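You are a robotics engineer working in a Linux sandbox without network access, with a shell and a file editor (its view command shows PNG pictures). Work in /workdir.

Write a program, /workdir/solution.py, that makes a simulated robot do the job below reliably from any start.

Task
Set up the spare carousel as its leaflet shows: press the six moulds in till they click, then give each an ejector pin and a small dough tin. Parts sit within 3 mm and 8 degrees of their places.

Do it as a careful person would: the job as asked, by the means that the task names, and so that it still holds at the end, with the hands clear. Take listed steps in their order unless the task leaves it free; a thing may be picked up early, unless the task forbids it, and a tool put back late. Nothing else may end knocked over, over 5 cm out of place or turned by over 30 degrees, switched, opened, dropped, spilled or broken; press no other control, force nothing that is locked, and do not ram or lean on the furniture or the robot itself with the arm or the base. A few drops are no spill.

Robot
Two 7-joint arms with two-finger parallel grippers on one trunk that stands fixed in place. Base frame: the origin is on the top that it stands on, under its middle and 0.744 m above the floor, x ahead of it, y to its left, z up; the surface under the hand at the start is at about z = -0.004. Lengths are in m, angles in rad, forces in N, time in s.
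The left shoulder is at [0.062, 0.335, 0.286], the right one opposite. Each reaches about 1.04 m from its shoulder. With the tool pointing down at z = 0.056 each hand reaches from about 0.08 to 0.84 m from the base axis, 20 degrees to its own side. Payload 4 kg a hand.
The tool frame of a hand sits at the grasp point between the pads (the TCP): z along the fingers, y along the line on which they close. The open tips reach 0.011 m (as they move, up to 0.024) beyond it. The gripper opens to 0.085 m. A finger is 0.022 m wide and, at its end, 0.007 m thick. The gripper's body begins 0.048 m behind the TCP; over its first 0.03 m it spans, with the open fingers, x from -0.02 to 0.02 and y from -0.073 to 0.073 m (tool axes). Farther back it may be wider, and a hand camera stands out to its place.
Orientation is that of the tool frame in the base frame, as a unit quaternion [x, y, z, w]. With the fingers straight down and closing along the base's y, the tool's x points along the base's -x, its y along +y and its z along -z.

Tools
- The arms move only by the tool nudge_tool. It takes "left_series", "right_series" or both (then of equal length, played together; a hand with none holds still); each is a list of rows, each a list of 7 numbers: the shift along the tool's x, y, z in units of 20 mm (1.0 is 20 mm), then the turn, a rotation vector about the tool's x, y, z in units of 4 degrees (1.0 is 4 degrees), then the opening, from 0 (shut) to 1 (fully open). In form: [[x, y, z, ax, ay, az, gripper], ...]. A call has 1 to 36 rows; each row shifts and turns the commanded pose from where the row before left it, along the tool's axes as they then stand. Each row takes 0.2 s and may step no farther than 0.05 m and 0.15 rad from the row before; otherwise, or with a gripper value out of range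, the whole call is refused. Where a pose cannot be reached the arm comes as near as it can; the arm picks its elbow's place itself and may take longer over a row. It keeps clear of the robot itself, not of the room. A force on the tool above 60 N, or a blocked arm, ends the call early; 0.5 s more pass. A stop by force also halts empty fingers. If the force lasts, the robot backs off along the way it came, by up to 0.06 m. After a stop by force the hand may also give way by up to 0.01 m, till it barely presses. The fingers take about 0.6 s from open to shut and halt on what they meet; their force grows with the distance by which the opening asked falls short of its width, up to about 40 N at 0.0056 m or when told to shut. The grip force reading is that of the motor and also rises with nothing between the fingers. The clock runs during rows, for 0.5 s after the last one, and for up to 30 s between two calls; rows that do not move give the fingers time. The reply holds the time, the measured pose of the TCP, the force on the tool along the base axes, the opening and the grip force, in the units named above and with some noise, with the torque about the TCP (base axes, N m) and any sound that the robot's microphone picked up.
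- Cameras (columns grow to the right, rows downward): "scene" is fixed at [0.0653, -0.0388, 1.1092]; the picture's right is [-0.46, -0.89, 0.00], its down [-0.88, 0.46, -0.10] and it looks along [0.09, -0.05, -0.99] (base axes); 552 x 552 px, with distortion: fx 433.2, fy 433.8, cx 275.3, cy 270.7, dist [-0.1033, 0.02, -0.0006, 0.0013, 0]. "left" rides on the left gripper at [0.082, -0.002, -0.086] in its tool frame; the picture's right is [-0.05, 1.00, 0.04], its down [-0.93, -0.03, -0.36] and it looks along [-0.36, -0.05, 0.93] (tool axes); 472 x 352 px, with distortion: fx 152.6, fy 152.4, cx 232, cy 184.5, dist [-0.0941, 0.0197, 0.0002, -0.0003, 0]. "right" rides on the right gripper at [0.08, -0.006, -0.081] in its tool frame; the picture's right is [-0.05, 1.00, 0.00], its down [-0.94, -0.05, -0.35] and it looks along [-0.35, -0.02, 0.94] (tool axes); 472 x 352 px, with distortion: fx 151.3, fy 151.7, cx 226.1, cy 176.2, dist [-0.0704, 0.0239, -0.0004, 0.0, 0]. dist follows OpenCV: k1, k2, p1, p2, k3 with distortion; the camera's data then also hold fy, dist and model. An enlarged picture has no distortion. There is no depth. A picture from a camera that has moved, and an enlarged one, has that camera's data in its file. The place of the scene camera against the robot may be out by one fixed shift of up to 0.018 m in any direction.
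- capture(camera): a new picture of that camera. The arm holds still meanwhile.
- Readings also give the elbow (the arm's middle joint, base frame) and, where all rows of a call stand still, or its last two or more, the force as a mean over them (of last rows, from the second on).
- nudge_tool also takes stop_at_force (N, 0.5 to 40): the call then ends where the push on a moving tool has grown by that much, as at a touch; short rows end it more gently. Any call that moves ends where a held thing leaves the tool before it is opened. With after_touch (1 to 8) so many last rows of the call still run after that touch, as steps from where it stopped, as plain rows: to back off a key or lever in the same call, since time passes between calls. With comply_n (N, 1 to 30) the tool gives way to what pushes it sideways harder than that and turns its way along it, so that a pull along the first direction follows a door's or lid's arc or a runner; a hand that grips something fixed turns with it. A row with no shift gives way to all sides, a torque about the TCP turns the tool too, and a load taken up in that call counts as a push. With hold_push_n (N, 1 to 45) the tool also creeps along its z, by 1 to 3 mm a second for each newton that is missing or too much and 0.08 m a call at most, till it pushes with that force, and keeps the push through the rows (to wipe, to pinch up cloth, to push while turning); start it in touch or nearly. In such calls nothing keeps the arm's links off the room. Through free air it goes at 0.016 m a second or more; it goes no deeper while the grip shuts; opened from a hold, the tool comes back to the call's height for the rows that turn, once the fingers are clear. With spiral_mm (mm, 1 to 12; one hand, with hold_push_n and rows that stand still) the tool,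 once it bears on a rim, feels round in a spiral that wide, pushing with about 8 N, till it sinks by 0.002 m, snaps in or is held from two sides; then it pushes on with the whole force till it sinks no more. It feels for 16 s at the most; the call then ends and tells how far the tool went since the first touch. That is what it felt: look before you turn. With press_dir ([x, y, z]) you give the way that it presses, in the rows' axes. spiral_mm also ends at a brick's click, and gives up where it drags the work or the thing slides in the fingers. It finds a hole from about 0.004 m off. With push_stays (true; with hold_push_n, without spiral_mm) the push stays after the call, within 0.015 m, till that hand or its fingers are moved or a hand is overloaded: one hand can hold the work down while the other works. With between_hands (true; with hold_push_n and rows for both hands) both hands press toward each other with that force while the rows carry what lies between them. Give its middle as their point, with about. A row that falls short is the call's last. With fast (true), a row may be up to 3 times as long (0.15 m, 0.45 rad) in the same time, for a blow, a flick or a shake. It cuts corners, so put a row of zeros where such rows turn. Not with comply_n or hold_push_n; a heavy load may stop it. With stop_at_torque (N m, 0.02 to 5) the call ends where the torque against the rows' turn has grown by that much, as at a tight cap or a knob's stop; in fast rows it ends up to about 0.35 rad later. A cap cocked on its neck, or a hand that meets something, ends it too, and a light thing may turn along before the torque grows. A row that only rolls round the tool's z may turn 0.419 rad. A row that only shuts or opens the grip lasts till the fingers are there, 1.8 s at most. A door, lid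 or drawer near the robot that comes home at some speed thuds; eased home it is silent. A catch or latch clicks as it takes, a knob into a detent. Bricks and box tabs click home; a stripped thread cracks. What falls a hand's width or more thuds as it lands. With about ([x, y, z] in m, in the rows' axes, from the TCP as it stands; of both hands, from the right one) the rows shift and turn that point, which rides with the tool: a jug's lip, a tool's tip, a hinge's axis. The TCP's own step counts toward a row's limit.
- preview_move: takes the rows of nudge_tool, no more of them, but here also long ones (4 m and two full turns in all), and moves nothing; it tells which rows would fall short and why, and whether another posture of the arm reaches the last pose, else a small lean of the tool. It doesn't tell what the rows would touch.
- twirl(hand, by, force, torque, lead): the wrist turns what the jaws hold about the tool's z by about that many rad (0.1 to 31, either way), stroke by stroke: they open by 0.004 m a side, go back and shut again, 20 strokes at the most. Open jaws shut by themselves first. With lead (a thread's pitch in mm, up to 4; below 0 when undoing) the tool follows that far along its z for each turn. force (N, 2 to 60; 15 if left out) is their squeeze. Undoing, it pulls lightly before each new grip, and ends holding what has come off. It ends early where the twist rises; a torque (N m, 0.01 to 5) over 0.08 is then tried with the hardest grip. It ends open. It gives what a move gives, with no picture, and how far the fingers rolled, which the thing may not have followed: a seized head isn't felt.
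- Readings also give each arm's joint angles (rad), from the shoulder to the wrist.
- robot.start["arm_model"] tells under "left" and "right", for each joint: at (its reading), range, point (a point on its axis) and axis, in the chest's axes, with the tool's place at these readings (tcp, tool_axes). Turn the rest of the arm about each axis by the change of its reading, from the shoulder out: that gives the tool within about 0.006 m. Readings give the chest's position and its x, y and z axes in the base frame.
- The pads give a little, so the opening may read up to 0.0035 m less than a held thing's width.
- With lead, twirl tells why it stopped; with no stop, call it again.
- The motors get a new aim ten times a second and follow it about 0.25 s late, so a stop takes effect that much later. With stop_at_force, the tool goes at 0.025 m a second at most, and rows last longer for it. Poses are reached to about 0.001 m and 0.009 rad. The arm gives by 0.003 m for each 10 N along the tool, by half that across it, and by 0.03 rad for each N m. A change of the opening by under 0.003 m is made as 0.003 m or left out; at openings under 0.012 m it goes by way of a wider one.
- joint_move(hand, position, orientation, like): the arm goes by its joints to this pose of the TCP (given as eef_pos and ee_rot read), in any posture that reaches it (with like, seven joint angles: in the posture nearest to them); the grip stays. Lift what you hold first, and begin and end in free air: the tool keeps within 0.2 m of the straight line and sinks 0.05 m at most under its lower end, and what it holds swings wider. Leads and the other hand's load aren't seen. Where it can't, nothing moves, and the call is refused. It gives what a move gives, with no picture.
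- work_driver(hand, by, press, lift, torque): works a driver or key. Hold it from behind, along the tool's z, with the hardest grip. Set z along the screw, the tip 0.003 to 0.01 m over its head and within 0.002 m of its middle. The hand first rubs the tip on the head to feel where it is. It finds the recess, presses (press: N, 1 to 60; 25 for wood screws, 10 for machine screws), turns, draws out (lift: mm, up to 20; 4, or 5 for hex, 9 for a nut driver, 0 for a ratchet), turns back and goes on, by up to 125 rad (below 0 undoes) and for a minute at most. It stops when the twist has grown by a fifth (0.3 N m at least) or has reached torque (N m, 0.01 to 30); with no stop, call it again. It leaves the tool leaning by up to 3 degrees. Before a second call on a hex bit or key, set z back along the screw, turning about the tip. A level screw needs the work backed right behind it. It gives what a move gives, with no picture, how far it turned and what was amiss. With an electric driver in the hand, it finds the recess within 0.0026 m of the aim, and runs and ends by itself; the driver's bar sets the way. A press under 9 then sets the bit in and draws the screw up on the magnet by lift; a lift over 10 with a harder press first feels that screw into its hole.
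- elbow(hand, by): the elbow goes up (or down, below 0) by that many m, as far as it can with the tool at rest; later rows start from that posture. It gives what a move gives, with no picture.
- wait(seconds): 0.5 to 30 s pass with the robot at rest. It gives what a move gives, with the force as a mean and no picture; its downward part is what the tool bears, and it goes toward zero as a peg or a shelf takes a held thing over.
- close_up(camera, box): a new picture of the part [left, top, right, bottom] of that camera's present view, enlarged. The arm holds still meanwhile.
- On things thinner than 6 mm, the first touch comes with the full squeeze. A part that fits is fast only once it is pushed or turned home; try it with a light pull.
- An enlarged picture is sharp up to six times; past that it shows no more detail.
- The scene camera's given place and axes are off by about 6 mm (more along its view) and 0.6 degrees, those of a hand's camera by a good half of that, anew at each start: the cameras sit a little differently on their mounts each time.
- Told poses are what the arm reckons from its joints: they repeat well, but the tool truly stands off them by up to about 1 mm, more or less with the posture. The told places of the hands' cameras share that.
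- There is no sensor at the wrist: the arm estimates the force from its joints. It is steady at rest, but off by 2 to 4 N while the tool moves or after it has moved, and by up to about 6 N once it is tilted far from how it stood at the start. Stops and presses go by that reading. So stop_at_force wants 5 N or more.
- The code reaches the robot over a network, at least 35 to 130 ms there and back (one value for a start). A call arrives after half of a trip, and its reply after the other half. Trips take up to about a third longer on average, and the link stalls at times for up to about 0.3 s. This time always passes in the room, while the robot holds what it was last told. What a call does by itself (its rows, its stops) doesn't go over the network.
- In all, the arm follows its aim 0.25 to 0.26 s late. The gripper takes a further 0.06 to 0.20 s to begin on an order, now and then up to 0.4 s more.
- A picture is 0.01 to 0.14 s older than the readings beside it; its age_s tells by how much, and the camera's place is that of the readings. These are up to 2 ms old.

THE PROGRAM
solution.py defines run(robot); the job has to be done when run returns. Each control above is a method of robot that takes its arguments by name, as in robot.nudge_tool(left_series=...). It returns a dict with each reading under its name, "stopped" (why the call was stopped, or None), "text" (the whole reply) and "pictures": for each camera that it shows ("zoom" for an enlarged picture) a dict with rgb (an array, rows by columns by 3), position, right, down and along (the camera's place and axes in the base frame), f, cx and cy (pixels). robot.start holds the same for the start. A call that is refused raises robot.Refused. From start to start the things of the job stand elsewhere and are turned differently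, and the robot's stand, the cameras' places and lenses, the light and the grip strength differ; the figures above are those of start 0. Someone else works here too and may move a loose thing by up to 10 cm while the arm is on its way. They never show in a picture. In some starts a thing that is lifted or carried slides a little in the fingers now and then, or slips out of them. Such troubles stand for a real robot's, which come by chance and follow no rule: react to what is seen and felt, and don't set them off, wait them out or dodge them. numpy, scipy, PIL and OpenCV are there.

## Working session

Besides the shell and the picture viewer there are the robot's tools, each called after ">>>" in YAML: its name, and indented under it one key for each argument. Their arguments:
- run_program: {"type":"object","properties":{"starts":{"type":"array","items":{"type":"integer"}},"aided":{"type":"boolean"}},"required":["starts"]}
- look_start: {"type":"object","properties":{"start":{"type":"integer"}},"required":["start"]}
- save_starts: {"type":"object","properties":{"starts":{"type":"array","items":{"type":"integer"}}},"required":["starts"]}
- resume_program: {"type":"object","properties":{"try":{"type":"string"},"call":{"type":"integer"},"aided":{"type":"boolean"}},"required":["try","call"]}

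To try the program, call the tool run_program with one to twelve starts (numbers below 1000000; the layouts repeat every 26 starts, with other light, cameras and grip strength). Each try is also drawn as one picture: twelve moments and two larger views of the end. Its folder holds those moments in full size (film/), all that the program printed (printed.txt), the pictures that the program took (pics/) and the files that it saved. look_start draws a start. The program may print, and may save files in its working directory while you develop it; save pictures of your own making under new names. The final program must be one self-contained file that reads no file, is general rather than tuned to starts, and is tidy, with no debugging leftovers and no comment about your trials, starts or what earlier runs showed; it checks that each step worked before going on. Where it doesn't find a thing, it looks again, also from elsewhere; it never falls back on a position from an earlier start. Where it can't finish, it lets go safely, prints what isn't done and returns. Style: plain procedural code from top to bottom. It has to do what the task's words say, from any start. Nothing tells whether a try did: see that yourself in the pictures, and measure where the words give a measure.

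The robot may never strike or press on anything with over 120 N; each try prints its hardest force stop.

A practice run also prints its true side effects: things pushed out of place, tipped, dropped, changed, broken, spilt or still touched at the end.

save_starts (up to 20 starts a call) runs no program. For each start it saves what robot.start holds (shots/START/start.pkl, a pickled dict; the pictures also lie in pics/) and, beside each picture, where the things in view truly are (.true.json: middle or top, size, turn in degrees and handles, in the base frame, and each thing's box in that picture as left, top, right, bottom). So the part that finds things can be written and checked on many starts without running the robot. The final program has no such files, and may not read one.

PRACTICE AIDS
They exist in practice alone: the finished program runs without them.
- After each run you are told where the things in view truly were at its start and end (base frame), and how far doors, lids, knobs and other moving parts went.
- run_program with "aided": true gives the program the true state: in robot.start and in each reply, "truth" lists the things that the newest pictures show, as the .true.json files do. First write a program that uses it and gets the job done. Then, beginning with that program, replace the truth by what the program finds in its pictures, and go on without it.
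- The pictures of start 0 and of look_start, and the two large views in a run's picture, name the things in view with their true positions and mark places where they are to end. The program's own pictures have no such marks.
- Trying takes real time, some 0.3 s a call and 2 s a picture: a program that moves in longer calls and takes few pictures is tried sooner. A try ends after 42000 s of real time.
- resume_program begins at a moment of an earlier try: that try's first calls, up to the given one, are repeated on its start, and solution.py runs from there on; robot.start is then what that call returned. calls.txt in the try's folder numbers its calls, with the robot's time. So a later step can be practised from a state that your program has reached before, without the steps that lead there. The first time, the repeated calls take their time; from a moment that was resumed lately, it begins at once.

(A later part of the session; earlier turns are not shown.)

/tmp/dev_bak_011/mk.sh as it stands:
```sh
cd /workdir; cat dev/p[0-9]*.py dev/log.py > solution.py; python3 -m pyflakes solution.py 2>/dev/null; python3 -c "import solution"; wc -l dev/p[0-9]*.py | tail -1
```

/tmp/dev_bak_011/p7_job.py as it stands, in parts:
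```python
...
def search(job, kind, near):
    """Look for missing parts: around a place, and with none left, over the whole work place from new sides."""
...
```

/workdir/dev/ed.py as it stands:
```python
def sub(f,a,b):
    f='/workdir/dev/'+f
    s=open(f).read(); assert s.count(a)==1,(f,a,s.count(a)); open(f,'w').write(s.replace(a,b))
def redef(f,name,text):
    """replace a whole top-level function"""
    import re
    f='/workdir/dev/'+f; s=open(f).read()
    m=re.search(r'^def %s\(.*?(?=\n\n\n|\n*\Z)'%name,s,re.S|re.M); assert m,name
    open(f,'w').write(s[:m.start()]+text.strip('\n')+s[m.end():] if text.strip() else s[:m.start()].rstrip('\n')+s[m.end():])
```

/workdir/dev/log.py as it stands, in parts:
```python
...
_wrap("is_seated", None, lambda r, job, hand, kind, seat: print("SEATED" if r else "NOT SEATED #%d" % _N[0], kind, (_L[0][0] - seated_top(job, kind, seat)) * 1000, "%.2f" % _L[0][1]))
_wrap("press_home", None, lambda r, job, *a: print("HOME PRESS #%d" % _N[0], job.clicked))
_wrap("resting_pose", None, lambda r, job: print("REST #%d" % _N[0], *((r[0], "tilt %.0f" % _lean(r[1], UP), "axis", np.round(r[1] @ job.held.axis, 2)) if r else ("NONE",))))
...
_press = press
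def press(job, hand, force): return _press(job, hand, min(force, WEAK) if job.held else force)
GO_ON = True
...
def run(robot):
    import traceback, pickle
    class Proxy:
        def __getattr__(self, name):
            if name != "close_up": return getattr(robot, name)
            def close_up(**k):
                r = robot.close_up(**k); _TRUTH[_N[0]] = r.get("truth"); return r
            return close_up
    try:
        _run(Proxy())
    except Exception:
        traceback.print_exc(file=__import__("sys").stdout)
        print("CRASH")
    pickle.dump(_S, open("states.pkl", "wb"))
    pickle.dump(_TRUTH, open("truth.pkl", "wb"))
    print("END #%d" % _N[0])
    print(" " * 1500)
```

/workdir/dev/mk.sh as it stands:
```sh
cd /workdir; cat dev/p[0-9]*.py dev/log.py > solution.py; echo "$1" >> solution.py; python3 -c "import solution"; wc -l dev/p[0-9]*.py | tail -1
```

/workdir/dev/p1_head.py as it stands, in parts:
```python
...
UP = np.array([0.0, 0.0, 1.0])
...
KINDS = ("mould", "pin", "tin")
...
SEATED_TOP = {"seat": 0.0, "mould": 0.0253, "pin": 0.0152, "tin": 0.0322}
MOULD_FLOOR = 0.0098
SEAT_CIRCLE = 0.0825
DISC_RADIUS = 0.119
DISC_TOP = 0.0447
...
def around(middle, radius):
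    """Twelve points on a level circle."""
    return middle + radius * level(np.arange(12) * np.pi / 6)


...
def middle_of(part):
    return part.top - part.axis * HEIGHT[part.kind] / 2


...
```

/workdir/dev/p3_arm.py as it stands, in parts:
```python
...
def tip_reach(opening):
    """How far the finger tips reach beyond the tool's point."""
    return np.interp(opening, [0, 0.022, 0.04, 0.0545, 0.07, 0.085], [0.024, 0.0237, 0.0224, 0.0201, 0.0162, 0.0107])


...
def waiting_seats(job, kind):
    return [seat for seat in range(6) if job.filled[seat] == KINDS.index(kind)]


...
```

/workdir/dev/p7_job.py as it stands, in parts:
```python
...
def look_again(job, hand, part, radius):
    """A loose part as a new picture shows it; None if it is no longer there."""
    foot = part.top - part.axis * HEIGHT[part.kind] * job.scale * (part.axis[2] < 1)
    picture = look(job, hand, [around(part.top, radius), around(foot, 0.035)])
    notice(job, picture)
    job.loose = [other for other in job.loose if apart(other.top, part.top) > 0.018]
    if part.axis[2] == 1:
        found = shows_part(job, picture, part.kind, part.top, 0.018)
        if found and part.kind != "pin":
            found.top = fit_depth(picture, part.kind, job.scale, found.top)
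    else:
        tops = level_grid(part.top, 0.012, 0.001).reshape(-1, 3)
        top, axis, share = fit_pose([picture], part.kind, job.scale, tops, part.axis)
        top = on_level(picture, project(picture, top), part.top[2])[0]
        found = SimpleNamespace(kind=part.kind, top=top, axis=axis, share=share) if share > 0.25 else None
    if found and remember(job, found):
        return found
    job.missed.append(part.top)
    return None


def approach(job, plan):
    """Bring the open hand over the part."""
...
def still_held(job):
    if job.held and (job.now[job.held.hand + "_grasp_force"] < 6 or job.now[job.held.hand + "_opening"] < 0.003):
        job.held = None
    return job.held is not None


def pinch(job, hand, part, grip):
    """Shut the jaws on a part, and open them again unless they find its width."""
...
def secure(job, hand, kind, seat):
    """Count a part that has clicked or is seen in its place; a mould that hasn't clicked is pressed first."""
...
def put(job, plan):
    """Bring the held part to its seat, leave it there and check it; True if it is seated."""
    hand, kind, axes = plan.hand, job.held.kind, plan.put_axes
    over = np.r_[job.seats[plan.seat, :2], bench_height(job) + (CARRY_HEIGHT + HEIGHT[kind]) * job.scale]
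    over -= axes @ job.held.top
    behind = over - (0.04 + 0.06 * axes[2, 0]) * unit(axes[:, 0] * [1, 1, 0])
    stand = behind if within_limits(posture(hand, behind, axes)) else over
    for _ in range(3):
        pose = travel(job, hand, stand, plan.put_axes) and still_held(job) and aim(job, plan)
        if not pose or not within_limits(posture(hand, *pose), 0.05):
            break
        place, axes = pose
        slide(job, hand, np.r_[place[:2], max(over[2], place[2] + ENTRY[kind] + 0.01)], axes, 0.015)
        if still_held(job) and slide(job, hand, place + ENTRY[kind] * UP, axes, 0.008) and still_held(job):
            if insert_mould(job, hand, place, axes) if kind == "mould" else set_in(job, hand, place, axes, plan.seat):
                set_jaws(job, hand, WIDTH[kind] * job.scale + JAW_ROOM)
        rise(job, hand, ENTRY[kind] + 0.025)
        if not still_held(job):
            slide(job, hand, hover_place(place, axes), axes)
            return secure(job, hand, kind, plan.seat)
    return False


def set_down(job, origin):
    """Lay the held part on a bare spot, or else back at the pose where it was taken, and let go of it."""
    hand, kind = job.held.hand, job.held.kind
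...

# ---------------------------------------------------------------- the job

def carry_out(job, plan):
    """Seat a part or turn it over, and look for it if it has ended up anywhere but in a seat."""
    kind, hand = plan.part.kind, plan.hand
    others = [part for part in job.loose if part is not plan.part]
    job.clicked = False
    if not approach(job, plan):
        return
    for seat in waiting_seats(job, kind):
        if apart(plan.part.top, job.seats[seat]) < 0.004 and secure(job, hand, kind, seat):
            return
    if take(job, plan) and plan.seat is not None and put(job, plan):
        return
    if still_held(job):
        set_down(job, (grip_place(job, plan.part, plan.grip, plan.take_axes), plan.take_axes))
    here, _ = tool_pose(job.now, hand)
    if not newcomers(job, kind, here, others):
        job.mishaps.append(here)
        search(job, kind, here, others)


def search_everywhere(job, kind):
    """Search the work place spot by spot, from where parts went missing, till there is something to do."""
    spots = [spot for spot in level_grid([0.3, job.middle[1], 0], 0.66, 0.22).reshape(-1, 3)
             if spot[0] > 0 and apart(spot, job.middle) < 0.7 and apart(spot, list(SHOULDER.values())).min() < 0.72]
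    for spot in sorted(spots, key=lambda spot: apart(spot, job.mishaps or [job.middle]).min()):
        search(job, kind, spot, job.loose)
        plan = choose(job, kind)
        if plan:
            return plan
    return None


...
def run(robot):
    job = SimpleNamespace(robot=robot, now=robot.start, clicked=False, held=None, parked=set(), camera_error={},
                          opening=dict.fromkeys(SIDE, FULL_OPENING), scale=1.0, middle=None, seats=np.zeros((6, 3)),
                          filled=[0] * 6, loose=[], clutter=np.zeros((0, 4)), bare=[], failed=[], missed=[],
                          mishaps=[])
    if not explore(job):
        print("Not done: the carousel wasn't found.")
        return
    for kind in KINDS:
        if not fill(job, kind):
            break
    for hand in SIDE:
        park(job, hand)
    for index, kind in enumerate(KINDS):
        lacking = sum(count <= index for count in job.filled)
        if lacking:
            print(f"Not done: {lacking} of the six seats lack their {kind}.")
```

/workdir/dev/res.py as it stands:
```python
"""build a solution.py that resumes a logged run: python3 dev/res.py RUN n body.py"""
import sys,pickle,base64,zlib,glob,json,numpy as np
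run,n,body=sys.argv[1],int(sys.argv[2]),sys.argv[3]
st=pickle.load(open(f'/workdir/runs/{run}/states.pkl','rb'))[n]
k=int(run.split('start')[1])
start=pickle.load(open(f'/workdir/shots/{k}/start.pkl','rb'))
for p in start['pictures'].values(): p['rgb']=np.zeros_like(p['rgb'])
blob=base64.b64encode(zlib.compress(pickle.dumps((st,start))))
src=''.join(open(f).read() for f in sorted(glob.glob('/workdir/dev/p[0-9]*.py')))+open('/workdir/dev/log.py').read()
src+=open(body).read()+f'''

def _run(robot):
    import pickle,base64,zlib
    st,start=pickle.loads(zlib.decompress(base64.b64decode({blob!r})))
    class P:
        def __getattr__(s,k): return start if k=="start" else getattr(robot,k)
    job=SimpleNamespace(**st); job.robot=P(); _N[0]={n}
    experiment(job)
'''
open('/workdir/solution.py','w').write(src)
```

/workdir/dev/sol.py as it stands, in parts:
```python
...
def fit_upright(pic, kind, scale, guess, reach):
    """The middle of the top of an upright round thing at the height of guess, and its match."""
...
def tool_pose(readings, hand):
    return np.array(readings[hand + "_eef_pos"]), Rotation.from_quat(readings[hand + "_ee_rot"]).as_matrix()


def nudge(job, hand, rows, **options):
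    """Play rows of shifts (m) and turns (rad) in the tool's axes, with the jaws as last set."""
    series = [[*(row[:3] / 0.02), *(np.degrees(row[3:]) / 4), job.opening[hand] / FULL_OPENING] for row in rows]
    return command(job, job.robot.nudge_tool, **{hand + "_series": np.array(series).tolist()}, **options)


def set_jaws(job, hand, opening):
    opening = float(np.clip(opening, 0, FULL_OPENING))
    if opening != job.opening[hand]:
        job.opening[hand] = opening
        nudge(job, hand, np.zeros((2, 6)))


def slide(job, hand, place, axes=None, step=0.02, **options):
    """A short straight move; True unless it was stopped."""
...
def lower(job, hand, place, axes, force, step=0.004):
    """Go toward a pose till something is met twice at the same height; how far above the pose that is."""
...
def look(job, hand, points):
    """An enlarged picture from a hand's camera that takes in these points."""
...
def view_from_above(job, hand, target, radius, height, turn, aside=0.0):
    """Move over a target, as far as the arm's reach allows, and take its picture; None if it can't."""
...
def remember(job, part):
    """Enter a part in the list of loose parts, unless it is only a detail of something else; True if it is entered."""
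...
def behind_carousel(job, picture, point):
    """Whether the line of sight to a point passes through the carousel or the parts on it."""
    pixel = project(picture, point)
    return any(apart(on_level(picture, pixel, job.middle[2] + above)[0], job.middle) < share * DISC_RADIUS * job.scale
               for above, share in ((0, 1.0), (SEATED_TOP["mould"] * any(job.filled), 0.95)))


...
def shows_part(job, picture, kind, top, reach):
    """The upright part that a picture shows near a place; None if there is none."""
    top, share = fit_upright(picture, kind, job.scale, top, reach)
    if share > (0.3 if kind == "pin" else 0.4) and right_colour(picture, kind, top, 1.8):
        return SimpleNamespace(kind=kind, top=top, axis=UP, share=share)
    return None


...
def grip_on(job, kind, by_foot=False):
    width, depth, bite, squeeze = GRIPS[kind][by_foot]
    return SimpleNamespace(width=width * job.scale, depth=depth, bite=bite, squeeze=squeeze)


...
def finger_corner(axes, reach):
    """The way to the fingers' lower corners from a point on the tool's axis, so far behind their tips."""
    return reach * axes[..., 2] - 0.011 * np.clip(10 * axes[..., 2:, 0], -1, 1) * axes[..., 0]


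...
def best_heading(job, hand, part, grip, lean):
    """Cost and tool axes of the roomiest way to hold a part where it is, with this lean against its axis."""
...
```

View /workdir/dev/v/b.png

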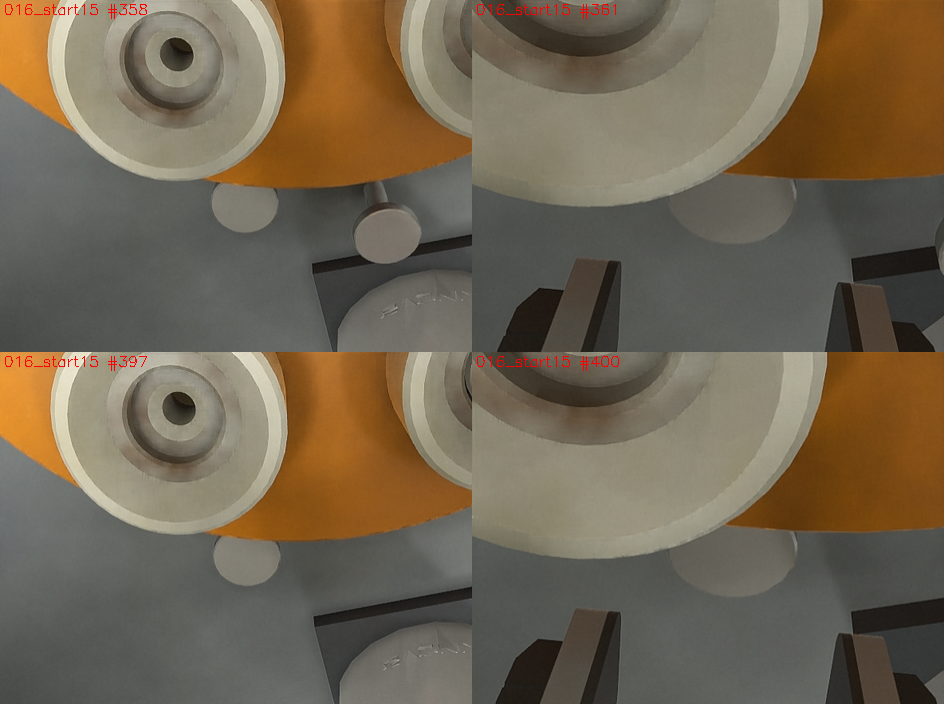

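```bash
cd /workdir/dev && python3 - <<'E'
from ed import *
sub('p7_job.py','''    if found and remember(job, found):
        return found
''','''    if found is None and part.top[2] < job.middle[2] and behind_carousel(job, picture, middle_of(part)):
        found = part
    if found and remember(job, found):
        return found
''')
sub('p7_job.py','"""A loose part as a new picture shows it; None if it is no longer there."""','"""A loose part as a new picture shows it, or as it was if the carousel hides it; None if it is gone."""')
redef('p7_job.py','press','''
def press(job, hand, force, ease_off=True):
    """Push down harder step by step, yielding sideways, till there is a click, this force or a slide."""
    place, axes = tool_pose(job.now, hand)
    steps = []
    while not job.clicked and len(steps) < 30 and job.now[hand + "_eef_pos"][2] > place[2] - 0.007:
        felt = np.array(job.now[hand + "_wrist_force"])
        if np.linalg.norm(felt) > force:
            break
        steps.append(np.r_[(0.00015 * felt * [1, 1, 0] - 0.0025 * UP) @ axes, np.zeros(3)])
        if not nudge(job, hand, steps[-1:]):
            return
    if steps and ease_off:
        nudge(job, hand, -np.array(steps[::-1]))
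''')
sub('p7_job.py','''# ---------------------------------------------------------------- the job
''','''# ---------------------------------------------------------------- the job

def fish_out(job, seat):
    """Work the fingers' corners in beside the head of a pin that lies sunk in a seat, and lay the pin aside."""
    part, grip = SimpleNamespace(kind="pin", top=seat + 0.02 * UP, axis=UP), grip_on(job, "pin")
    _, axes, hand = min(((*best_heading(job, hand, part, grip, np.pi / 4), hand) for hand in job.camera_error),
                        key=lambda choice: choice[0])
    if not approach(job, SimpleNamespace(hand=hand, part=part, grip=grip, take_axes=axes)):
        return
    corner = finger_corner(axes, tip_reach(grip.width))
    slide(job, hand, seat - corner + 0.03 * UP, axes)
    seat, _ = fit_upright(look(job, hand, around(seat, 0.035)), "seat", job.scale, seat, 0.004)
    part.top = seat - SUNK_PIN * UP
    set_jaws(job, hand, grip.width + 0.0005)
    lower(job, hand, part.top - corner - 0.005 * UP, axes, 5, 0.002)
    press(job, hand, 24, ease_off=False)
    pinch(job, hand, part, grip)
    slide(job, hand, seat - corner + 0.07 * UP, axes, 0.004)
    if still_held(job):
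        set_down(job, (seat - corner, axes))
        search(job, "pin", tool_pose(job.now, hand)[0], job.loose)


def clear_seats(job):
    """Take out of the seats any pin that has dropped into one."""
    for _ in range(4):
        picture = view_from_above(job, next(iter(job.camera_error)), job.middle, 0.135, 0.22, 0)
        taken = [seat for seat in job.seats if picture and shows_part(job, picture, "pin", seat - SUNK_PIN * UP, 0.003)]
        if not taken:
            break
        fish_out(job, taken[0])

''')
sub('p1_head.py','MOULD_FLOOR = 0.0098\n','MOULD_FLOOR = 0.0098\nSUNK_PIN = 0.003\n')
sub('p7_job.py','''        return
    for kind in KINDS:
        if not fill''','''        return
    clear_seats(job)
    for kind in KINDS:
        if not fill''')
sub('p3_arm.py','if job.filled[seat] == KINDS.index(kind)]','if job.filled[seat] == KINDS.index(kind) and job.refusals[seat] < 3]')
sub('p7_job.py','''            return secure(job, hand, kind, plan.seat)
    return False
''','''            return secure(job, hand, kind, plan.seat)
    if still_held(job):
        job.refusals[plan.seat] += 1
        job.failed.append((hand, over, plan.put_axes))
    return False
''')
sub('p7_job.py','''filled=[0] * 6, loose=[], clutter=np.zeros((0, 4)), bare=[], failed=[], missed=[],
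                          mishaps=[])''','''filled=[0] * 6, refusals=[0] * 6, loose=[], clutter=np.zeros((0, 4)), bare=[], failed=[],
                          missed=[], mishaps=[])''')
E
cd .. && sed -i 's/    job=SimpleNamespace(\*\*st);/    st.setdefault("refusals",[0]*6); job=SimpleNamespace(**st);/' dev/res.py && sh dev/mk.sh
```

```text
 1516 total
```

>>> run_program:
  starts: [33,41,22,23,25,50]

```text
start 33: the program ran to its end; ended at 222 s after 137 calls; force stops 0; side effects: none; picture: runs/020_start33/film.png
truly, at the start (base frame, m): steel ejector pin middle [0.489, -0.328, 0.013], turned 99.0 degrees; small dough tin middle [0.349, -0.55, 0.003], turned 86.0 degrees; steel ejector pin middle [0.46, 0.055, 0.008], turned -107.0 degrees; small dough tin middle [0.383, -0.653, 0.003], turned 50.0 degrees; steel ejector pin middle [0.567, -0.388, 0.008], turned 41.0 degrees; small dough tin middle [0.431, -0.53, 0.003], turned -178.0 degrees; steel ejector pin middle [0.206, -0.383, 0.008], turned 177.0 degrees; small dough tin middle [0.454, -0.646, 0.003], turned 106.0 degrees; steel ejector pin middle [0.197, -0.264, 0.008], turned 166.0 degrees; small dough tin middle [0.501, -0.541, 0.003], turned 68.0 degrees; steel ejector pin middle [0.217, -0.102, 0.008], turned 54.0 degrees; small dough tin middle [0.521, -0.612, 0.003], turned -38.0 degrees; small nylon mould middle [0.06, -0.176, 0.006], turned 166.0 degrees; small nylon mould middle [0.099, -0.019, 0.006], turned 179.0 degrees; small nylon mould middle [0.345, -0.057, 0.006], turned -85.0 degrees; small nylon mould middle [0.198, -0.002, 0.006], turned -31.0 degrees
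truly, at the end (base frame, m): steel ejector pin middle [0.489, -0.328, 0.013], turned 99.0 degrees; small dough tin middle [0.349, -0.55, 0.003], turned 86.0 degrees; steel ejector pin middle [0.46, 0.055, 0.008], turned -107.0 degrees; small dough tin middle [0.383, -0.653, 0.003], turned 50.0 degrees; steel ejector pin middle [0.567, -0.388, 0.008], turned 41.0 degrees; small dough tin middle [0.431, -0.53, 0.003], turned -178.0 degrees; steel ejector pin middle [0.206, -0.383, 0.008], turned 177.0 degrees; small dough tin middle [0.454, -0.646, 0.003], turned 106.0 degrees; steel ejector pin middle [0.197, -0.264, 0.008], turned 166.0 degrees; small dough tin middle [0.501, -0.541, 0.003], turned 68.0 degrees; steel ejector pin middle [0.217, -0.102, 0.008], turned 54.0 degrees; small dough tin middle [0.521, -0.612, 0.003], turned -38.0 degrees; small nylon mould middle [0.06, -0.176, 0.006], turned 166.0 degrees; small nylon mould middle [0.099, -0.019, 0.006], turned 179.0 degrees; small nylon mould middle [0.345, -0.057, 0.006], turned -85.0 degrees; small nylon mould middle [0.198, -0.002, 0.006], turned -31.0 degrees
.089 ] F[-1.3, 2.7, 2.1] op 31.3/0 q3 0.04 
   #134 look
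   #135 216 r nudge n2 d[0. 0. 0.] g22.7  -> [ 0.4946 -0.321   0.0891] F[-1.4, 2.7, 1.9] op 22.5/0 q3 0.04 
   #136 221 r nudge n20 d[-27.8   1.1  26.9] g22.7 {'stop_at_force': 5} -> [ 0.4943 -0.3193  0.057 ] F[-0.6, 2.0, 2.2] op 22.1/0 q3 0.05 ['stopped in row 19 ..force']
   #137 222 r nudge n4 d[-4.1 -0.   5.2] g22.7 {'stop_at_force': 5} -> [ 0.4942 -0.3194  0.057 ] F[-0.7, 1.8, 2.1] op 22.5/0 q3 0.05 ['stopped in row 4 (..force']
Traceback (most recent call last):
  File "solution.py", line 1625, in run
    _run(Proxy())
    ~~~~^^^^^^^^^
  File "solution.py", line 1507, in run
    clear_seats(job)
    ~~~~~~~~~~~^^^^^
  File "solution.py", line 1454, in clear_seats
    fish_out(job, taken[0])
    ~~~~~~~~^^^^^^^^^^^^^^^
  File "solution.py", line 1439, in fish_out
    press(job, hand, 24, ease_off=False)
    ~~~~~^^^^^^^^^^^^^^^^^^^^^^^^^^^^^^^
TypeError: press() got an unexpected keyword argument 'ease_off'
CRASH
END #137

start 41: the program ran to its end; ended at 834 s after 520 calls; force stops 0; side effects: none; picture: runs/020_start41/film.png
truly, at the start (base frame, m): steel ejector pin middle [0.177, -0.267, 0.012], turned 149.0 degrees; small dough tin middle [0.073, -0.566, 0.005], turned -168.0 degrees; steel ejector pin middle [0.151, -0.316, 0.012], turned -134.0 degrees; small dough tin middle [0.11, -0.626, 0.005], turned -167.0 degrees; steel ejector pin middle [0.45, -0.237, 0.012], turned -102.0 degrees; small dough tin middle [0.197, -0.56, 0.005], turned 174.0 degrees; steel ejector pin middle [0.504, -0.062, 0.012], turned -9.0 degrees; small dough tin middle [0.175, -0.663, 0.005], turned 93.0 degrees; steel ejector pin middle [0.481, 0.035, 0.012], turned -4.0 degrees; small dough tin middle [0.267, -0.539, 0.005], turned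 -25.0 degrees; steel ejector pin middle [0.129, -0.139, 0.012], turned 39.0 degrees; small dough tin middle [0.247, -0.624, 0.005], turned 91.0 degrees; small nylon mould middle [0.141, -0.056, 0.01], turned 155.0 degrees; small nylon mould middle [0.251, -0.015, 0.01], turned 24.0 degrees; small nylon mould middle [0.583, -0.088, 0.01], turned -105.0 degrees; small nylon mould middle [0.318, -0.06, 0.01], turned -86.0 degrees
truly, at the end (base frame, m): small dough tin middle [0.229, -0.355, 0.067], turned -87.0 degrees; small dough tin middle [0.322, -0.229, 0.067], turned -67.0 degrees; small dough tin middle [0.239, -0.266, 0.067], turned -107.0 degrees; small dough tin middle [0.395, -0.282, 0.067], turned 171.0 degrees; steel ejector pin middle [0.395, -0.281, 0.038], turned -40.0 degrees; small dough tin middle [0.302, -0.408, 0.067], turned -15.0 degrees; small dough tin middle [0.385, -0.371, 0.067], turned 99.0 degrees; small nylon mould middle [0.303, -0.408, 0.051], turned 45.0 degrees; small nylon mould middle [0.24, -0.265, 0.051], turned -12.0 degrees; small nylon mould middle [0.23, -0.355, 0.051], turned -176.0 degrees; small nylon mould middle [0.322, -0.229, 0.051], turned -80.0 degrees; small nylon mould middle [0.385, -0.371, 0.051], turned -144.0 degrees; small nylon mould middle [0.395, -0.282, 0.051], turned -117.0 degrees; steel nozzle middle [0.356, 0.52, 0.022], turned -93.0 degrees; steel nozzle middle [0.42, 0.518, 0.022], turned -93.0 degrees; dark baking tray middle [0.183, -0.599, -0.002], turned -88.0 degrees
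F[0.2, -2.8, 0.7] op 54.9/18 q3 0.00 
   #513 822 r nudge n3 d[ 3.8  0.3 16.7] g53.2  -> [ 0.2326 -0.3553  0.1075] F[0.4, -0.9, 1.6] op 54.9/18 q3 0.01 
   #514 824 r nudge n9 d[ 3.6  0.2 15.6] g53.2 {'stop_at_force': 5} -> [ 0.2332 -0.3558  0.0918] F[1.6, -2.3, 3.2] op 54.9/18 q3 0.01 
   #515 826 r nudge n2 d[0. 0. 0.] g65.2  -> [ 0.2331 -0.3557  0.0917] F[0.8, -1.6, 1.7] op 65.2/0 q3 0.01 
   #516 827 r nudge n3 d[ -8.9   0.1 -42.1] g65.2  -> [ 0.233  -0.3557  0.1348] F[0.7, -0.8, -1.0] op 65.2/0 q3 0.01 
   #517 828 r nudge n3 d[ -2.7  -0.1 -55.7] g65.2  -> [ 0.2413 -0.3574  0.19  ] F[0.2, -1.3, -1.3] op 65.2/0 q3 0.01 
   #518 look
SEATED tin [ 1.2 -0.1  0. ] 0.81
   #519 831 r jm [ 0.2355 -0.5179  0.2718] q [-0.82  0.    0.    1.98 -0.    1.26 -0.01] -> [ 0.2354 -0.5187  0.2715] F[1.5, -0.4, -0.1] op 64.7/0 q3 0.35 
   #520 834 r jm [ 0.0863 -0.6289  0.37  ] q [-1.48 -0.03 -0.    1.69 -0.    1.48 -0.  ] -> [ 0.086  -0.6286  0.3699] F[2.0, -1.7, -0.4] op 65.2/0 q3 0.09 
END #520

start 22: the program ran to its end; ended at 780 s after 513 calls; force stops 0; side effects: none; picture: runs/020_start22/film.png
truly, at the start (base frame, m): steel ejector pin middle [0.162, -0.229, 0.013], turned -52.0 degrees; small dough tin middle [0.262, -0.384, 0.006], turned 6.0 degrees; steel ejector pin middle [0.242, -0.053, 0.013], turned -66.0 degrees; small dough tin middle [0.273, -0.475, 0.006], turned 20.0 degrees; steel ejector pin middle [0.32, 0.245, 0.013], turned 143.0 degrees; small dough tin middle [0.336, -0.371, 0.006], turned -149.0 degrees; steel ejector pin middle [0.149, 0.033, 0.013], turned -120.0 degrees; small dough tin middle [0.346, -0.467, 0.006], turned 156.0 degrees; steel ejector pin middle [0.407, 0.14, 0.013], turned 126.0 degrees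; small dough tin middle [0.438, -0.341, 0.006], turned 61.0 degrees; steel ejector pin middle [0.434, 0.241, 0.013], turned -83.0 degrees; small dough tin middle [0.425, -0.437, 0.006], turned 178.0 degrees; small nylon mould middle [0.227, 0.159, 0.011], turned 124.0 degrees; small nylon mould middle [0.108, 0.127, 0.011], turned -95.0 degrees; small nylon mould middle [0.348, 0.108, 0.011], turned 4.0 degrees; small nylon mould middle [0.167, -0.108, 0.011], turned 88.0 degrees
truly, at the end (base frame, m): small dough tin middle [0.287, -0.105, 0.068], turned 17.0 degrees; small dough tin middle [0.443, -0.087, 0.068], turned 80.0 degrees; steel ejector pin middle [0.298, -0.196, 0.039], turned 110.0 degrees; small dough tin middle [0.382, -0.231, 0.068], turned -168.0 degrees; small dough tin middle [0.298, -0.196, 0.068], turned -145.0 degrees; small dough tin middle [0.36, -0.05, 0.068], turned 41.0 degrees; small dough tin middle [0.454, -0.178, 0.068], turned -142.0 degrees; small nylon mould middle [0.36, -0.051, 0.052], turned 93.0 degrees; small nylon mould middle [0.298, -0.196, 0.052], turned -135.0 degrees; small nylon mould middle [0.455, -0.177, 0.052], turned -35.0 degrees; small nylon mould middle [0.287, -0.106, 0.052], turned 68.0 degrees; small nylon mould middle [0.382, -0.232, 0.052], turned -34.0 degrees; small nylon mould middle [0.444, -0.087, 0.052], turned 44.0 degrees; steel nozzle middle [0.216, 0.691, 0.02], turned -66.0 degrees; push bar middle [0.161, 0.494, 0.012], turned -137.0 degrees; steel nozzle middle [0.27, 0.715, 0.02], turned -66.0 degrees
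n2 d[0. 0. 0.] g65.7  -> [ 0.4465 -0.085   0.0936] F[3.9, 1.7, 0.3] op 65.6/0 q3 -0.00 
   #507 770 r nudge n3 d[ -9.    0.1 -42. ] g65.7  -> [ 0.4468 -0.0852  0.1365] F[3.3, 1.0, -1.4] op 65.6/0 q3 -0.00 
   #508 772 r nudge n3 d[ -3.    0.4 -56. ] g65.7  -> [ 0.4542 -0.0811  0.1915] F[1.3, 2.9, -4.1] op 65.6/0 q3 -0.01 
   #509 look
SEATED tin [0.25 0.25 0.  ] 0.82
   #510 774 r jm [ 0.4783 -0.3812  0.2673] q [-0.13  0.41 -0.    1.48 -0.    1.39 -0.02] -> [ 0.4775 -0.3816  0.2676] F[3.2, 3.2, -2.2] op 65.6/0 q3 0.00 
   #511 777 r jm [ 0.3135 -0.5921  0.3273] q [-0.8   0.19 -0.    1.59 -0.    1.44 -0.01] -> [ 0.313  -0.5925  0.3271] F[4.9, 2.2, -3.4] op 65.6/0 q3 0.04 
   #512 779 r jm [ 0.0863 -0.6289  0.37  ] q [-1.48 -0.03 -0.    1.69 -0.    1.48 -0.  ] -> [ 0.0862 -0.6285  0.3701] F[3.4, 1.3, -1.6] op 65.6/0 q3 0.25 
   #513 780 r jm [ 0.0863 -0.6289  0.37  ] q [-1.48 -0.03 -0.    1.69 -0.    1.48 -0.  ] -> [ 0.0863 -0.6286  0.3701] F[3.3, 1.3, -1.5] op 65.6/0 q3 0.25 
END #513

start 23: the program ran to its end; ended at 800 s after 516 calls; force stops 0; side effects: none; picture: runs/020_start23/film.png
truly, at the start (base frame, m): steel ejector pin middle [0.084, 0.14, 0.013], turned -153.0 degrees; small dough tin middle [0.238, -0.303, 0.006], turned 92.0 degrees; steel ejector pin middle [0.181, 0.164, 0.013], turned 28.0 degrees; small dough tin middle [0.24, -0.382, 0.006], turned -132.0 degrees; steel ejector pin middle [0.137, 0.078, 0.013], turned 121.0 degrees; small dough tin middle [0.303, -0.307, 0.006], turned 132.0 degrees; steel ejector pin middle [0.404, 0.217, 0.013], turned -58.0 degrees; small dough tin middle [0.318, -0.396, 0.006], turned -175.0 degrees; steel ejector pin middle [0.455, -0.062, 0.013], turned -131.0 degrees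; small dough tin middle [0.401, -0.273, 0.006], turned 107.0 degrees; steel ejector pin middle [0.47, -0.148, 0.013], turned -175.0 degrees; small dough tin middle [0.399, -0.357, 0.006], turned 109.0 degrees; small nylon mould middle [0.159, -0.159, 0.011], turned -60.0 degrees; small nylon mould middle [0.243, 0.174, 0.011], turned 86.0 degrees; small nylon mould middle [0.318, 0.142, 0.011], turned -63.0 degrees; small nylon mould middle [0.323, 0.224, 0.011], turned -95.0 degrees
truly, at the end (base frame, m): steel ejector pin middle [0.265, -0.085, 0.036], turned -145.0 degrees; small dough tin middle [0.41, -0.091, 0.064], turned 111.0 degrees; steel ejector pin middle [0.339, -0.047, 0.036], turned 28.0 degrees; small dough tin middle [0.339, -0.046, 0.064], turned -101.0 degrees; steel ejector pin middle [0.331, -0.215, 0.036], turned 129.0 degrees; small dough tin middle [0.331, -0.215, 0.064], turned -167.0 degrees; small dough tin middle [0.406, -0.176, 0.064], turned -145.0 degrees; small dough tin middle [0.264, -0.085, 0.064], turned -153.0 degrees; small dough tin middle [0.26, -0.17, 0.064], turned 169.0 degrees; small nylon mould middle [0.261, -0.169, 0.048], turned -87.0 degrees; small nylon mould middle [0.41, -0.092, 0.048], turned 83.0 degrees; small nylon mould middle [0.331, -0.215, 0.048], turned -105.0 degrees; small nylon mould middle [0.406, -0.176, 0.048], turned -136.0 degrees; small nylon mould middle [0.265, -0.085, 0.048], turned -77.0 degrees; small nylon mould middle [0.339, -0.047, 0.048], turned -13.0 degrees; push bar middle [0.22, 0.542, 0.012], turned -95.0 degrees
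q3 -0.02 
   #509 788 l nudge n9 d[-3.6 -0.6 16.6] g49.1 {'stop_at_force': 5} -> [ 0.338  -0.0447  0.0894] F[0.6, -2.3, 1.6] op 51.3/18 q3 -0.01 
   #510 789 l nudge n2 d[0. 0. 0.] g61.1  -> [ 0.338  -0.0447  0.0893] F[0.2, -1.6, 1.4] op 61.2/0 q3 -0.01 
   #511 790 l nudge n3 d[  8.8  -0.1 -42.1] g61.1  -> [ 0.3377 -0.0449  0.1326] F[-0.3, -0.3, -0.7] op 61.2/0 q3 -0.02 
   #512 792 l nudge n4 d[-20.9  -0.2 -56.6] g61.1  -> [ 0.3173 -0.0194  0.1829] F[0.3, -1.8, -0.9] op 61.2/0 q3 -0.04 
   #513 look
SEATED tin [0.   0.45 0.  ] 0.74
   #514 795 l jm [0.4596 0.2815 0.244 ] q [ 0.12  0.2  -0.02  1.86  0.03  0.94 -0.07] -> [0.4594 0.2824 0.2445] F[-0.7, -2.1, -0.3] op 61.2/0 q3 0.01 
   #515 797 l jm [0.3373 0.556  0.3071] q [-0.68  0.08 -0.01  1.78  0.01  1.21 -0.03] -> [0.3366 0.556  0.3071] F[0.0, -1.4, 1.7] op 61.2/0 q3 0.13 
   #516 800 l jm [0.0863 0.6289 0.37  ] q [-1.48 -0.03 -0.    1.69 -0.    1.48  0.  ] -> [0.0858 0.6286 0.3699] F[-1.7, 0.2, -0.4] op 61.2/0 q3 0.07 
END #516

start 25: the program ran to its end; ended at 1219 s after 638 calls; force stops 0; side effects: none; picture: runs/020_start25/film.png
truly, at the start (base frame, m): steel ejector pin middle [0.584, 0.066, 0.014], turned -21.0 degrees; small dough tin middle [0.246, -0.389, 0.007], turned 47.0 degrees; steel ejector pin middle [0.131, 0.157, 0.014], turned 0.0 degrees; small dough tin middle [0.231, -0.456, 0.007], turned -86.0 degrees; steel ejector pin middle [0.468, -0.152, 0.014], turned 96.0 degrees; small dough tin middle [0.325, -0.431, 0.007], turned 70.0 degrees; steel ejector pin middle [0.5, 0.055, 0.014], turned -175.0 degrees; small dough tin middle [0.277, -0.513, 0.007], turned 85.0 degrees; steel ejector pin middle [0.145, -0.134, 0.014], turned -147.0 degrees; small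 dough tin middle [0.412, -0.454, 0.007], turned -108.0 degrees; steel ejector pin middle [0.447, -0.11, 0.014], turned 171.0 degrees; small dough tin middle [0.353, -0.543, 0.007], turned -107.0 degrees; small nylon mould middle [0.039, -0.172, 0.012], turned -140.0 degrees; small nylon mould middle [0.273, 0.139, 0.012], turned -93.0 degrees; small nylon mould middle [0.398, 0.115, 0.012], turned -105.0 degrees; small nylon mould middle [0.11, 0.022, 0.012], turned 14.0 degrees
truly, at the end (base frame, m): steel ejector pin middle [0.392, -0.161, 0.038], turned -76.0 degrees; small dough tin middle [0.245, -0.159, 0.065], turned 108.0 degrees; steel ejector pin middle [0.318, -0.118, 0.038], turned 67.0 degrees; small dough tin middle [0.244, -0.244, 0.065], turned 4.0 degrees; small dough tin middle [0.391, -0.161, 0.065], turned 120.0 degrees; small dough tin middle [0.316, -0.287, 0.065], turned 135.0 degrees; small dough tin middle [0.39, -0.246, 0.065], turned -78.0 degrees; small dough tin middle [0.318, -0.118, 0.065], turned -57.0 degrees; small nylon mould middle [0.245, -0.159, 0.05], turned 119.0 degrees; small nylon mould middle [0.317, -0.287, 0.05], turned -152.0 degrees; small nylon mould middle [0.319, -0.118, 0.05], turned -120.0 degrees; small nylon mould middle [0.244, -0.244, 0.05], turned -124.0 degrees; small nylon mould middle [0.39, -0.245, 0.05], turned -117.0 degrees; small nylon mould middle [0.391, -0.161, 0.05], turned 33.0 degrees; push bar middle [0.184, 0.519, 0.014], turned -150.0 degrees; bar rest middle [0.184, 0.519, 0.002], turned -150.0 degrees
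 r nudge n9 d[ 2.8  0.3 15.9] g49.2 {'stop_at_force': 5} -> [ 0.2472 -0.1567  0.0899] F[1.1, 0.8, 1.0] op 52.4/19 q3 -0.04 
   #632 1209 r nudge n2 d[0. 0. 0.] g61.2  -> [ 0.2472 -0.1567  0.0898] F[1.1, 0.6, 1.3] op 61.2/0 q3 -0.04 
   #633 1210 r nudge n3 d[ -8.7  -0.3 -42.1] g61.2  -> [ 0.2471 -0.1572  0.1332] F[1.7, -1.2, -0.3] op 61.2/0 q3 -0.04 
   #634 1211 r nudge n3 d[ -2.   -0.  -56.4] g61.2  -> [ 0.2547 -0.1509  0.1889] F[1.4, -1.4, -0.1] op 61.2/0 q3 -0.04 
   #635 look
SEATED tin [0.15 0.8  0.  ] 0.81
   #636 1214 r jm [ 0.349  -0.3308  0.2448] q [-0.03  0.13 -0.03  1.94  0.    1.21 -0.03] -> [ 0.3491 -0.3314  0.2449] F[1.2, -0.8, -0.9] op 61.2/0 q3 -0.01 
   #637 1216 r jm [ 0.2818 -0.5337  0.3061] q [-0.76  0.05 -0.02  1.81  0.    1.35 -0.01] -> [ 0.2813 -0.5337  0.3065] F[1.6, -0.7, -0.4] op 61.2/0 q3 0.21 
   #638 1219 r jm [ 0.0863 -0.6289  0.37  ] q [-1.48 -0.03 -0.    1.69 -0.    1.48 -0.  ] -> [ 0.0859 -0.6288  0.3698] F[0.9, -1.7, 0.2] op 61.2/0 q3 0.17 
END #638

start 50: the program ran to its end; ended at 988 s after 576 calls; force stops 0; side effects: none; picture: runs/020_start50/film.png
truly, at the start (base frame, m): steel ejector pin middle [0.272, 0.288, 0.015], turned 135.0 degrees; small dough tin middle [0.205, -0.228, 0.009], turned -90.0 degrees; steel ejector pin middle [0.119, 0.071, 0.015], turned -64.0 degrees; small dough tin middle [0.23, -0.309, 0.009], turned -105.0 degrees; steel ejector pin middle [0.082, -0.047, 0.015], turned 66.0 degrees; small dough tin middle [0.287, -0.228, 0.009], turned -144.0 degrees; steel ejector pin middle [0.18, -0.03, 0.015], turned 158.0 degrees; small dough tin middle [0.302, -0.321, 0.009], turned -89.0 degrees; steel ejector pin middle [0.261, 0.171, 0.015], turned 93.0 degrees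; small dough tin middle [0.387, -0.23, 0.009], turned -170.0 degrees; steel ejector pin middle [0.478, -0.052, 0.015], turned -17.0 degrees; small dough tin middle [0.389, -0.326, 0.009], turned 129.0 degrees; small nylon mould middle [0.144, -0.128, 0.013], turned -138.0 degrees; small nylon mould middle [0.196, 0.25, 0.013], turned 86.0 degrees; small nylon mould middle [0.04, 0.161, 0.013], turned 77.0 degrees; small nylon mould middle [0.432, 0.271, 0.013], turned 94.0 degrees
truly, at the end (base frame, m): steel ejector pin middle [0.403, -0.083, 0.039], turned 106.0 degrees; small dough tin middle [0.402, -0.081, 0.067], turned -60.0 degrees; steel ejector pin middle [0.257, -0.114, 0.039], turned -102.0 degrees; small dough tin middle [0.339, -0.139, 0.067], turned -95.0 degrees; small dough tin middle [0.302, 0.027, 0.067], turned -34.0 degrees; small dough tin middle [0.384, 0.001, 0.067], turned -39.0 degrees; steel ejector pin middle [0.385, 0.002, 0.039], turned 79.0 degrees; small dough tin middle [0.239, -0.031, 0.067], turned -99.0 degrees; small dough tin middle [0.257, -0.113, 0.067], turned 179.0 degrees; small nylon mould middle [0.384, 0.002, 0.051], turned -99.0 degrees; small nylon mould middle [0.239, -0.03, 0.051], turned 140.0 degrees; small nylon mould middle [0.339, -0.14, 0.051], turned -62.0 degrees; small nylon mould middle [0.302, 0.028, 0.051], turned 93.0 degrees; small nylon mould middle [0.257, -0.114, 0.051], turned -111.0 degrees; small nylon mould middle [0.403, -0.082, 0.051], turned -33.0 degrees; push bar middle [0.061, 0.556, 0.016], turned -126.0 degrees
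 
   #569 973 l nudge n2 d[0. 0. 0.] g62.1  -> [ 0.3383 -0.1402  0.0918] F[0.5, 0.8, -0.3] op 62.0/0 q3 -0.00 
   #570 974 l nudge n3 d[ -0.   -0.1 -43. ] g62.1  -> [ 0.3386 -0.1402  0.1349] F[-0.2, 1.3, -0.3] op 62.0/0 q3 -0.01 
   #571 976 l nudge n3 d[-11.8   0.2 -57.3] g62.1  -> [ 0.3323 -0.1308  0.1926] F[0.2, 1.4, -1.0] op 62.0/0 q3 -0.02 
   #572 look
SEATED tin [0.25 0.45 0.  ] 0.77
   #573 978 l jm [0.2304 0.0433 0.37  ] q [ 1.03  0.05  0.    1.61 -0.01  1.49  0.02] -> [0.2305 0.0436 0.3704] F[0.7, 0.1, -0.7] op 62.0/0 q3 -0.05 
   #574 981 l jm [0.3763 0.2674 0.3703] q [ 0.19  0.02  0.    1.63 -0.    1.49  0.01] -> [0.3759 0.2674 0.3706] F[-0.3, 0.3, -0.4] op 62.0/0 q3 0.33 
   #575 984 l jm [0.309  0.5168 0.3703] q [-0.65 -0.    0.    1.66 -0.    1.49  0.01] -> [0.309  0.517  0.3705] F[0.1, 1.4, 0.7] op 62.0/0 q3 0.23 
   #576 988 l jm [0.0863 0.6289 0.37  ] q [-1.48 -0.03 -0.    1.69 -0.    1.48  0.  ] -> [0.0856 0.6286 0.3697] F[0.1, 2.0, 0.2] op 62.0/0 q3 0.27 
END #576
```

```bash
cd /workdir; python3 dev/ev2.py 020 | cut -c1-260
```

```text
== 020_start22
  #488 tin R 272,-474,15 s0 t-12 l-12 c0: END #513
== 020_start23
  #493 tin L 239,-382,14 s1 t12 l12 c0: END #516
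== 020_start25
  #229 mould R 109,22,29 s2 t-22 l-22 c0: SLIP#239 TRAVEL FAILED #239 right [ 0.239  -0.1703  0.1287] PF S#239 (0.52 73,-33,-5 z-1.00)
  #246 mould L 72,-33,-3 z-1.00 sN t-31 l150 c3: rest 433,29 t50 z-0.17 S#266 (0.60 422,5,33 z0.95)
  #397 pin R 130,156,32 s0 t-0 l-0 c0: SLIP#413 TF S#413 (0.47 259,231,12 z0.99)
  #421 pin R 95,164,7 z0.25 sN t-5 l-80 c1: SLIP#432 TF S#432 (0.40 82,170,8 z0.24)
  #441 pin R 81,170,7 z0.24 sN t-4 l-80 c1: rest 190,144 t0 z0.22 S#458 (0.52 259,231,12 z1.00)
  #465 pin R 188,142,7 z0.23 s1 t32 l-45 c1: NOT SEATED #487 pin [-7.15 -3.4   0.  ] 0.17 PF S#487
  #615 tin R 246,-390,16 s2 t-12 l-12 c0: END #638
== 020_start33 Traceback (most recent call last):   File "solution.py", line 1625, in run     _run(Proxy())     ~~~~^^^^^^^^^   File "solution.py", line 1507, in run     clear_seats(job)     ~~~~~~~~~~~^^^^^   File "solution.py", line 1454, in clear_seats     
== 020_start41
  #401 tin R 245,-625,14 s1 t-0 l-0 c0: SLIP#411 TRAVEL FAILED #411 right [ 0.2852 -0.2425  0.125 ] PF S#411
  #498 tin R 72,-566,14 s3 t-12 l-12 c0: END #520
== 020_start50
  #178 mould R 195,250,30 s0 t-0 l-0 c0: SLIP#188 TF S#188 SLIP#189 (0.60 138,314,-4 z-1.00)
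  #198 mould L 138,314,-3 z-1.00 sN t-41 l140 c4: rest 553,309 t50 z0.00 S#220
  #554 tin L 232,-313,17 s4 t-0 l-0 c0: END #576
```

```bash
cd /workdir && sed -i 's/    print(" " \* 1500)/    print("=" * 1500)/; s/^def press(job, hand, force): return _press(job, hand, min(force, WEAK) if job.held else force)/def press(job, hand, force, **k): return _press(job, hand, min(force, WEAK) if job.held else force, **k)/' dev/log.py && sed -i 's/^_wrap("press_home"/_wrap("fish_out", lambda job, seat: print("FISH #%d" % _N[0], seat))\n_wrap("press_home"/' dev/log.py && sh dev/mk.sh
```

```text
 1516 total
```

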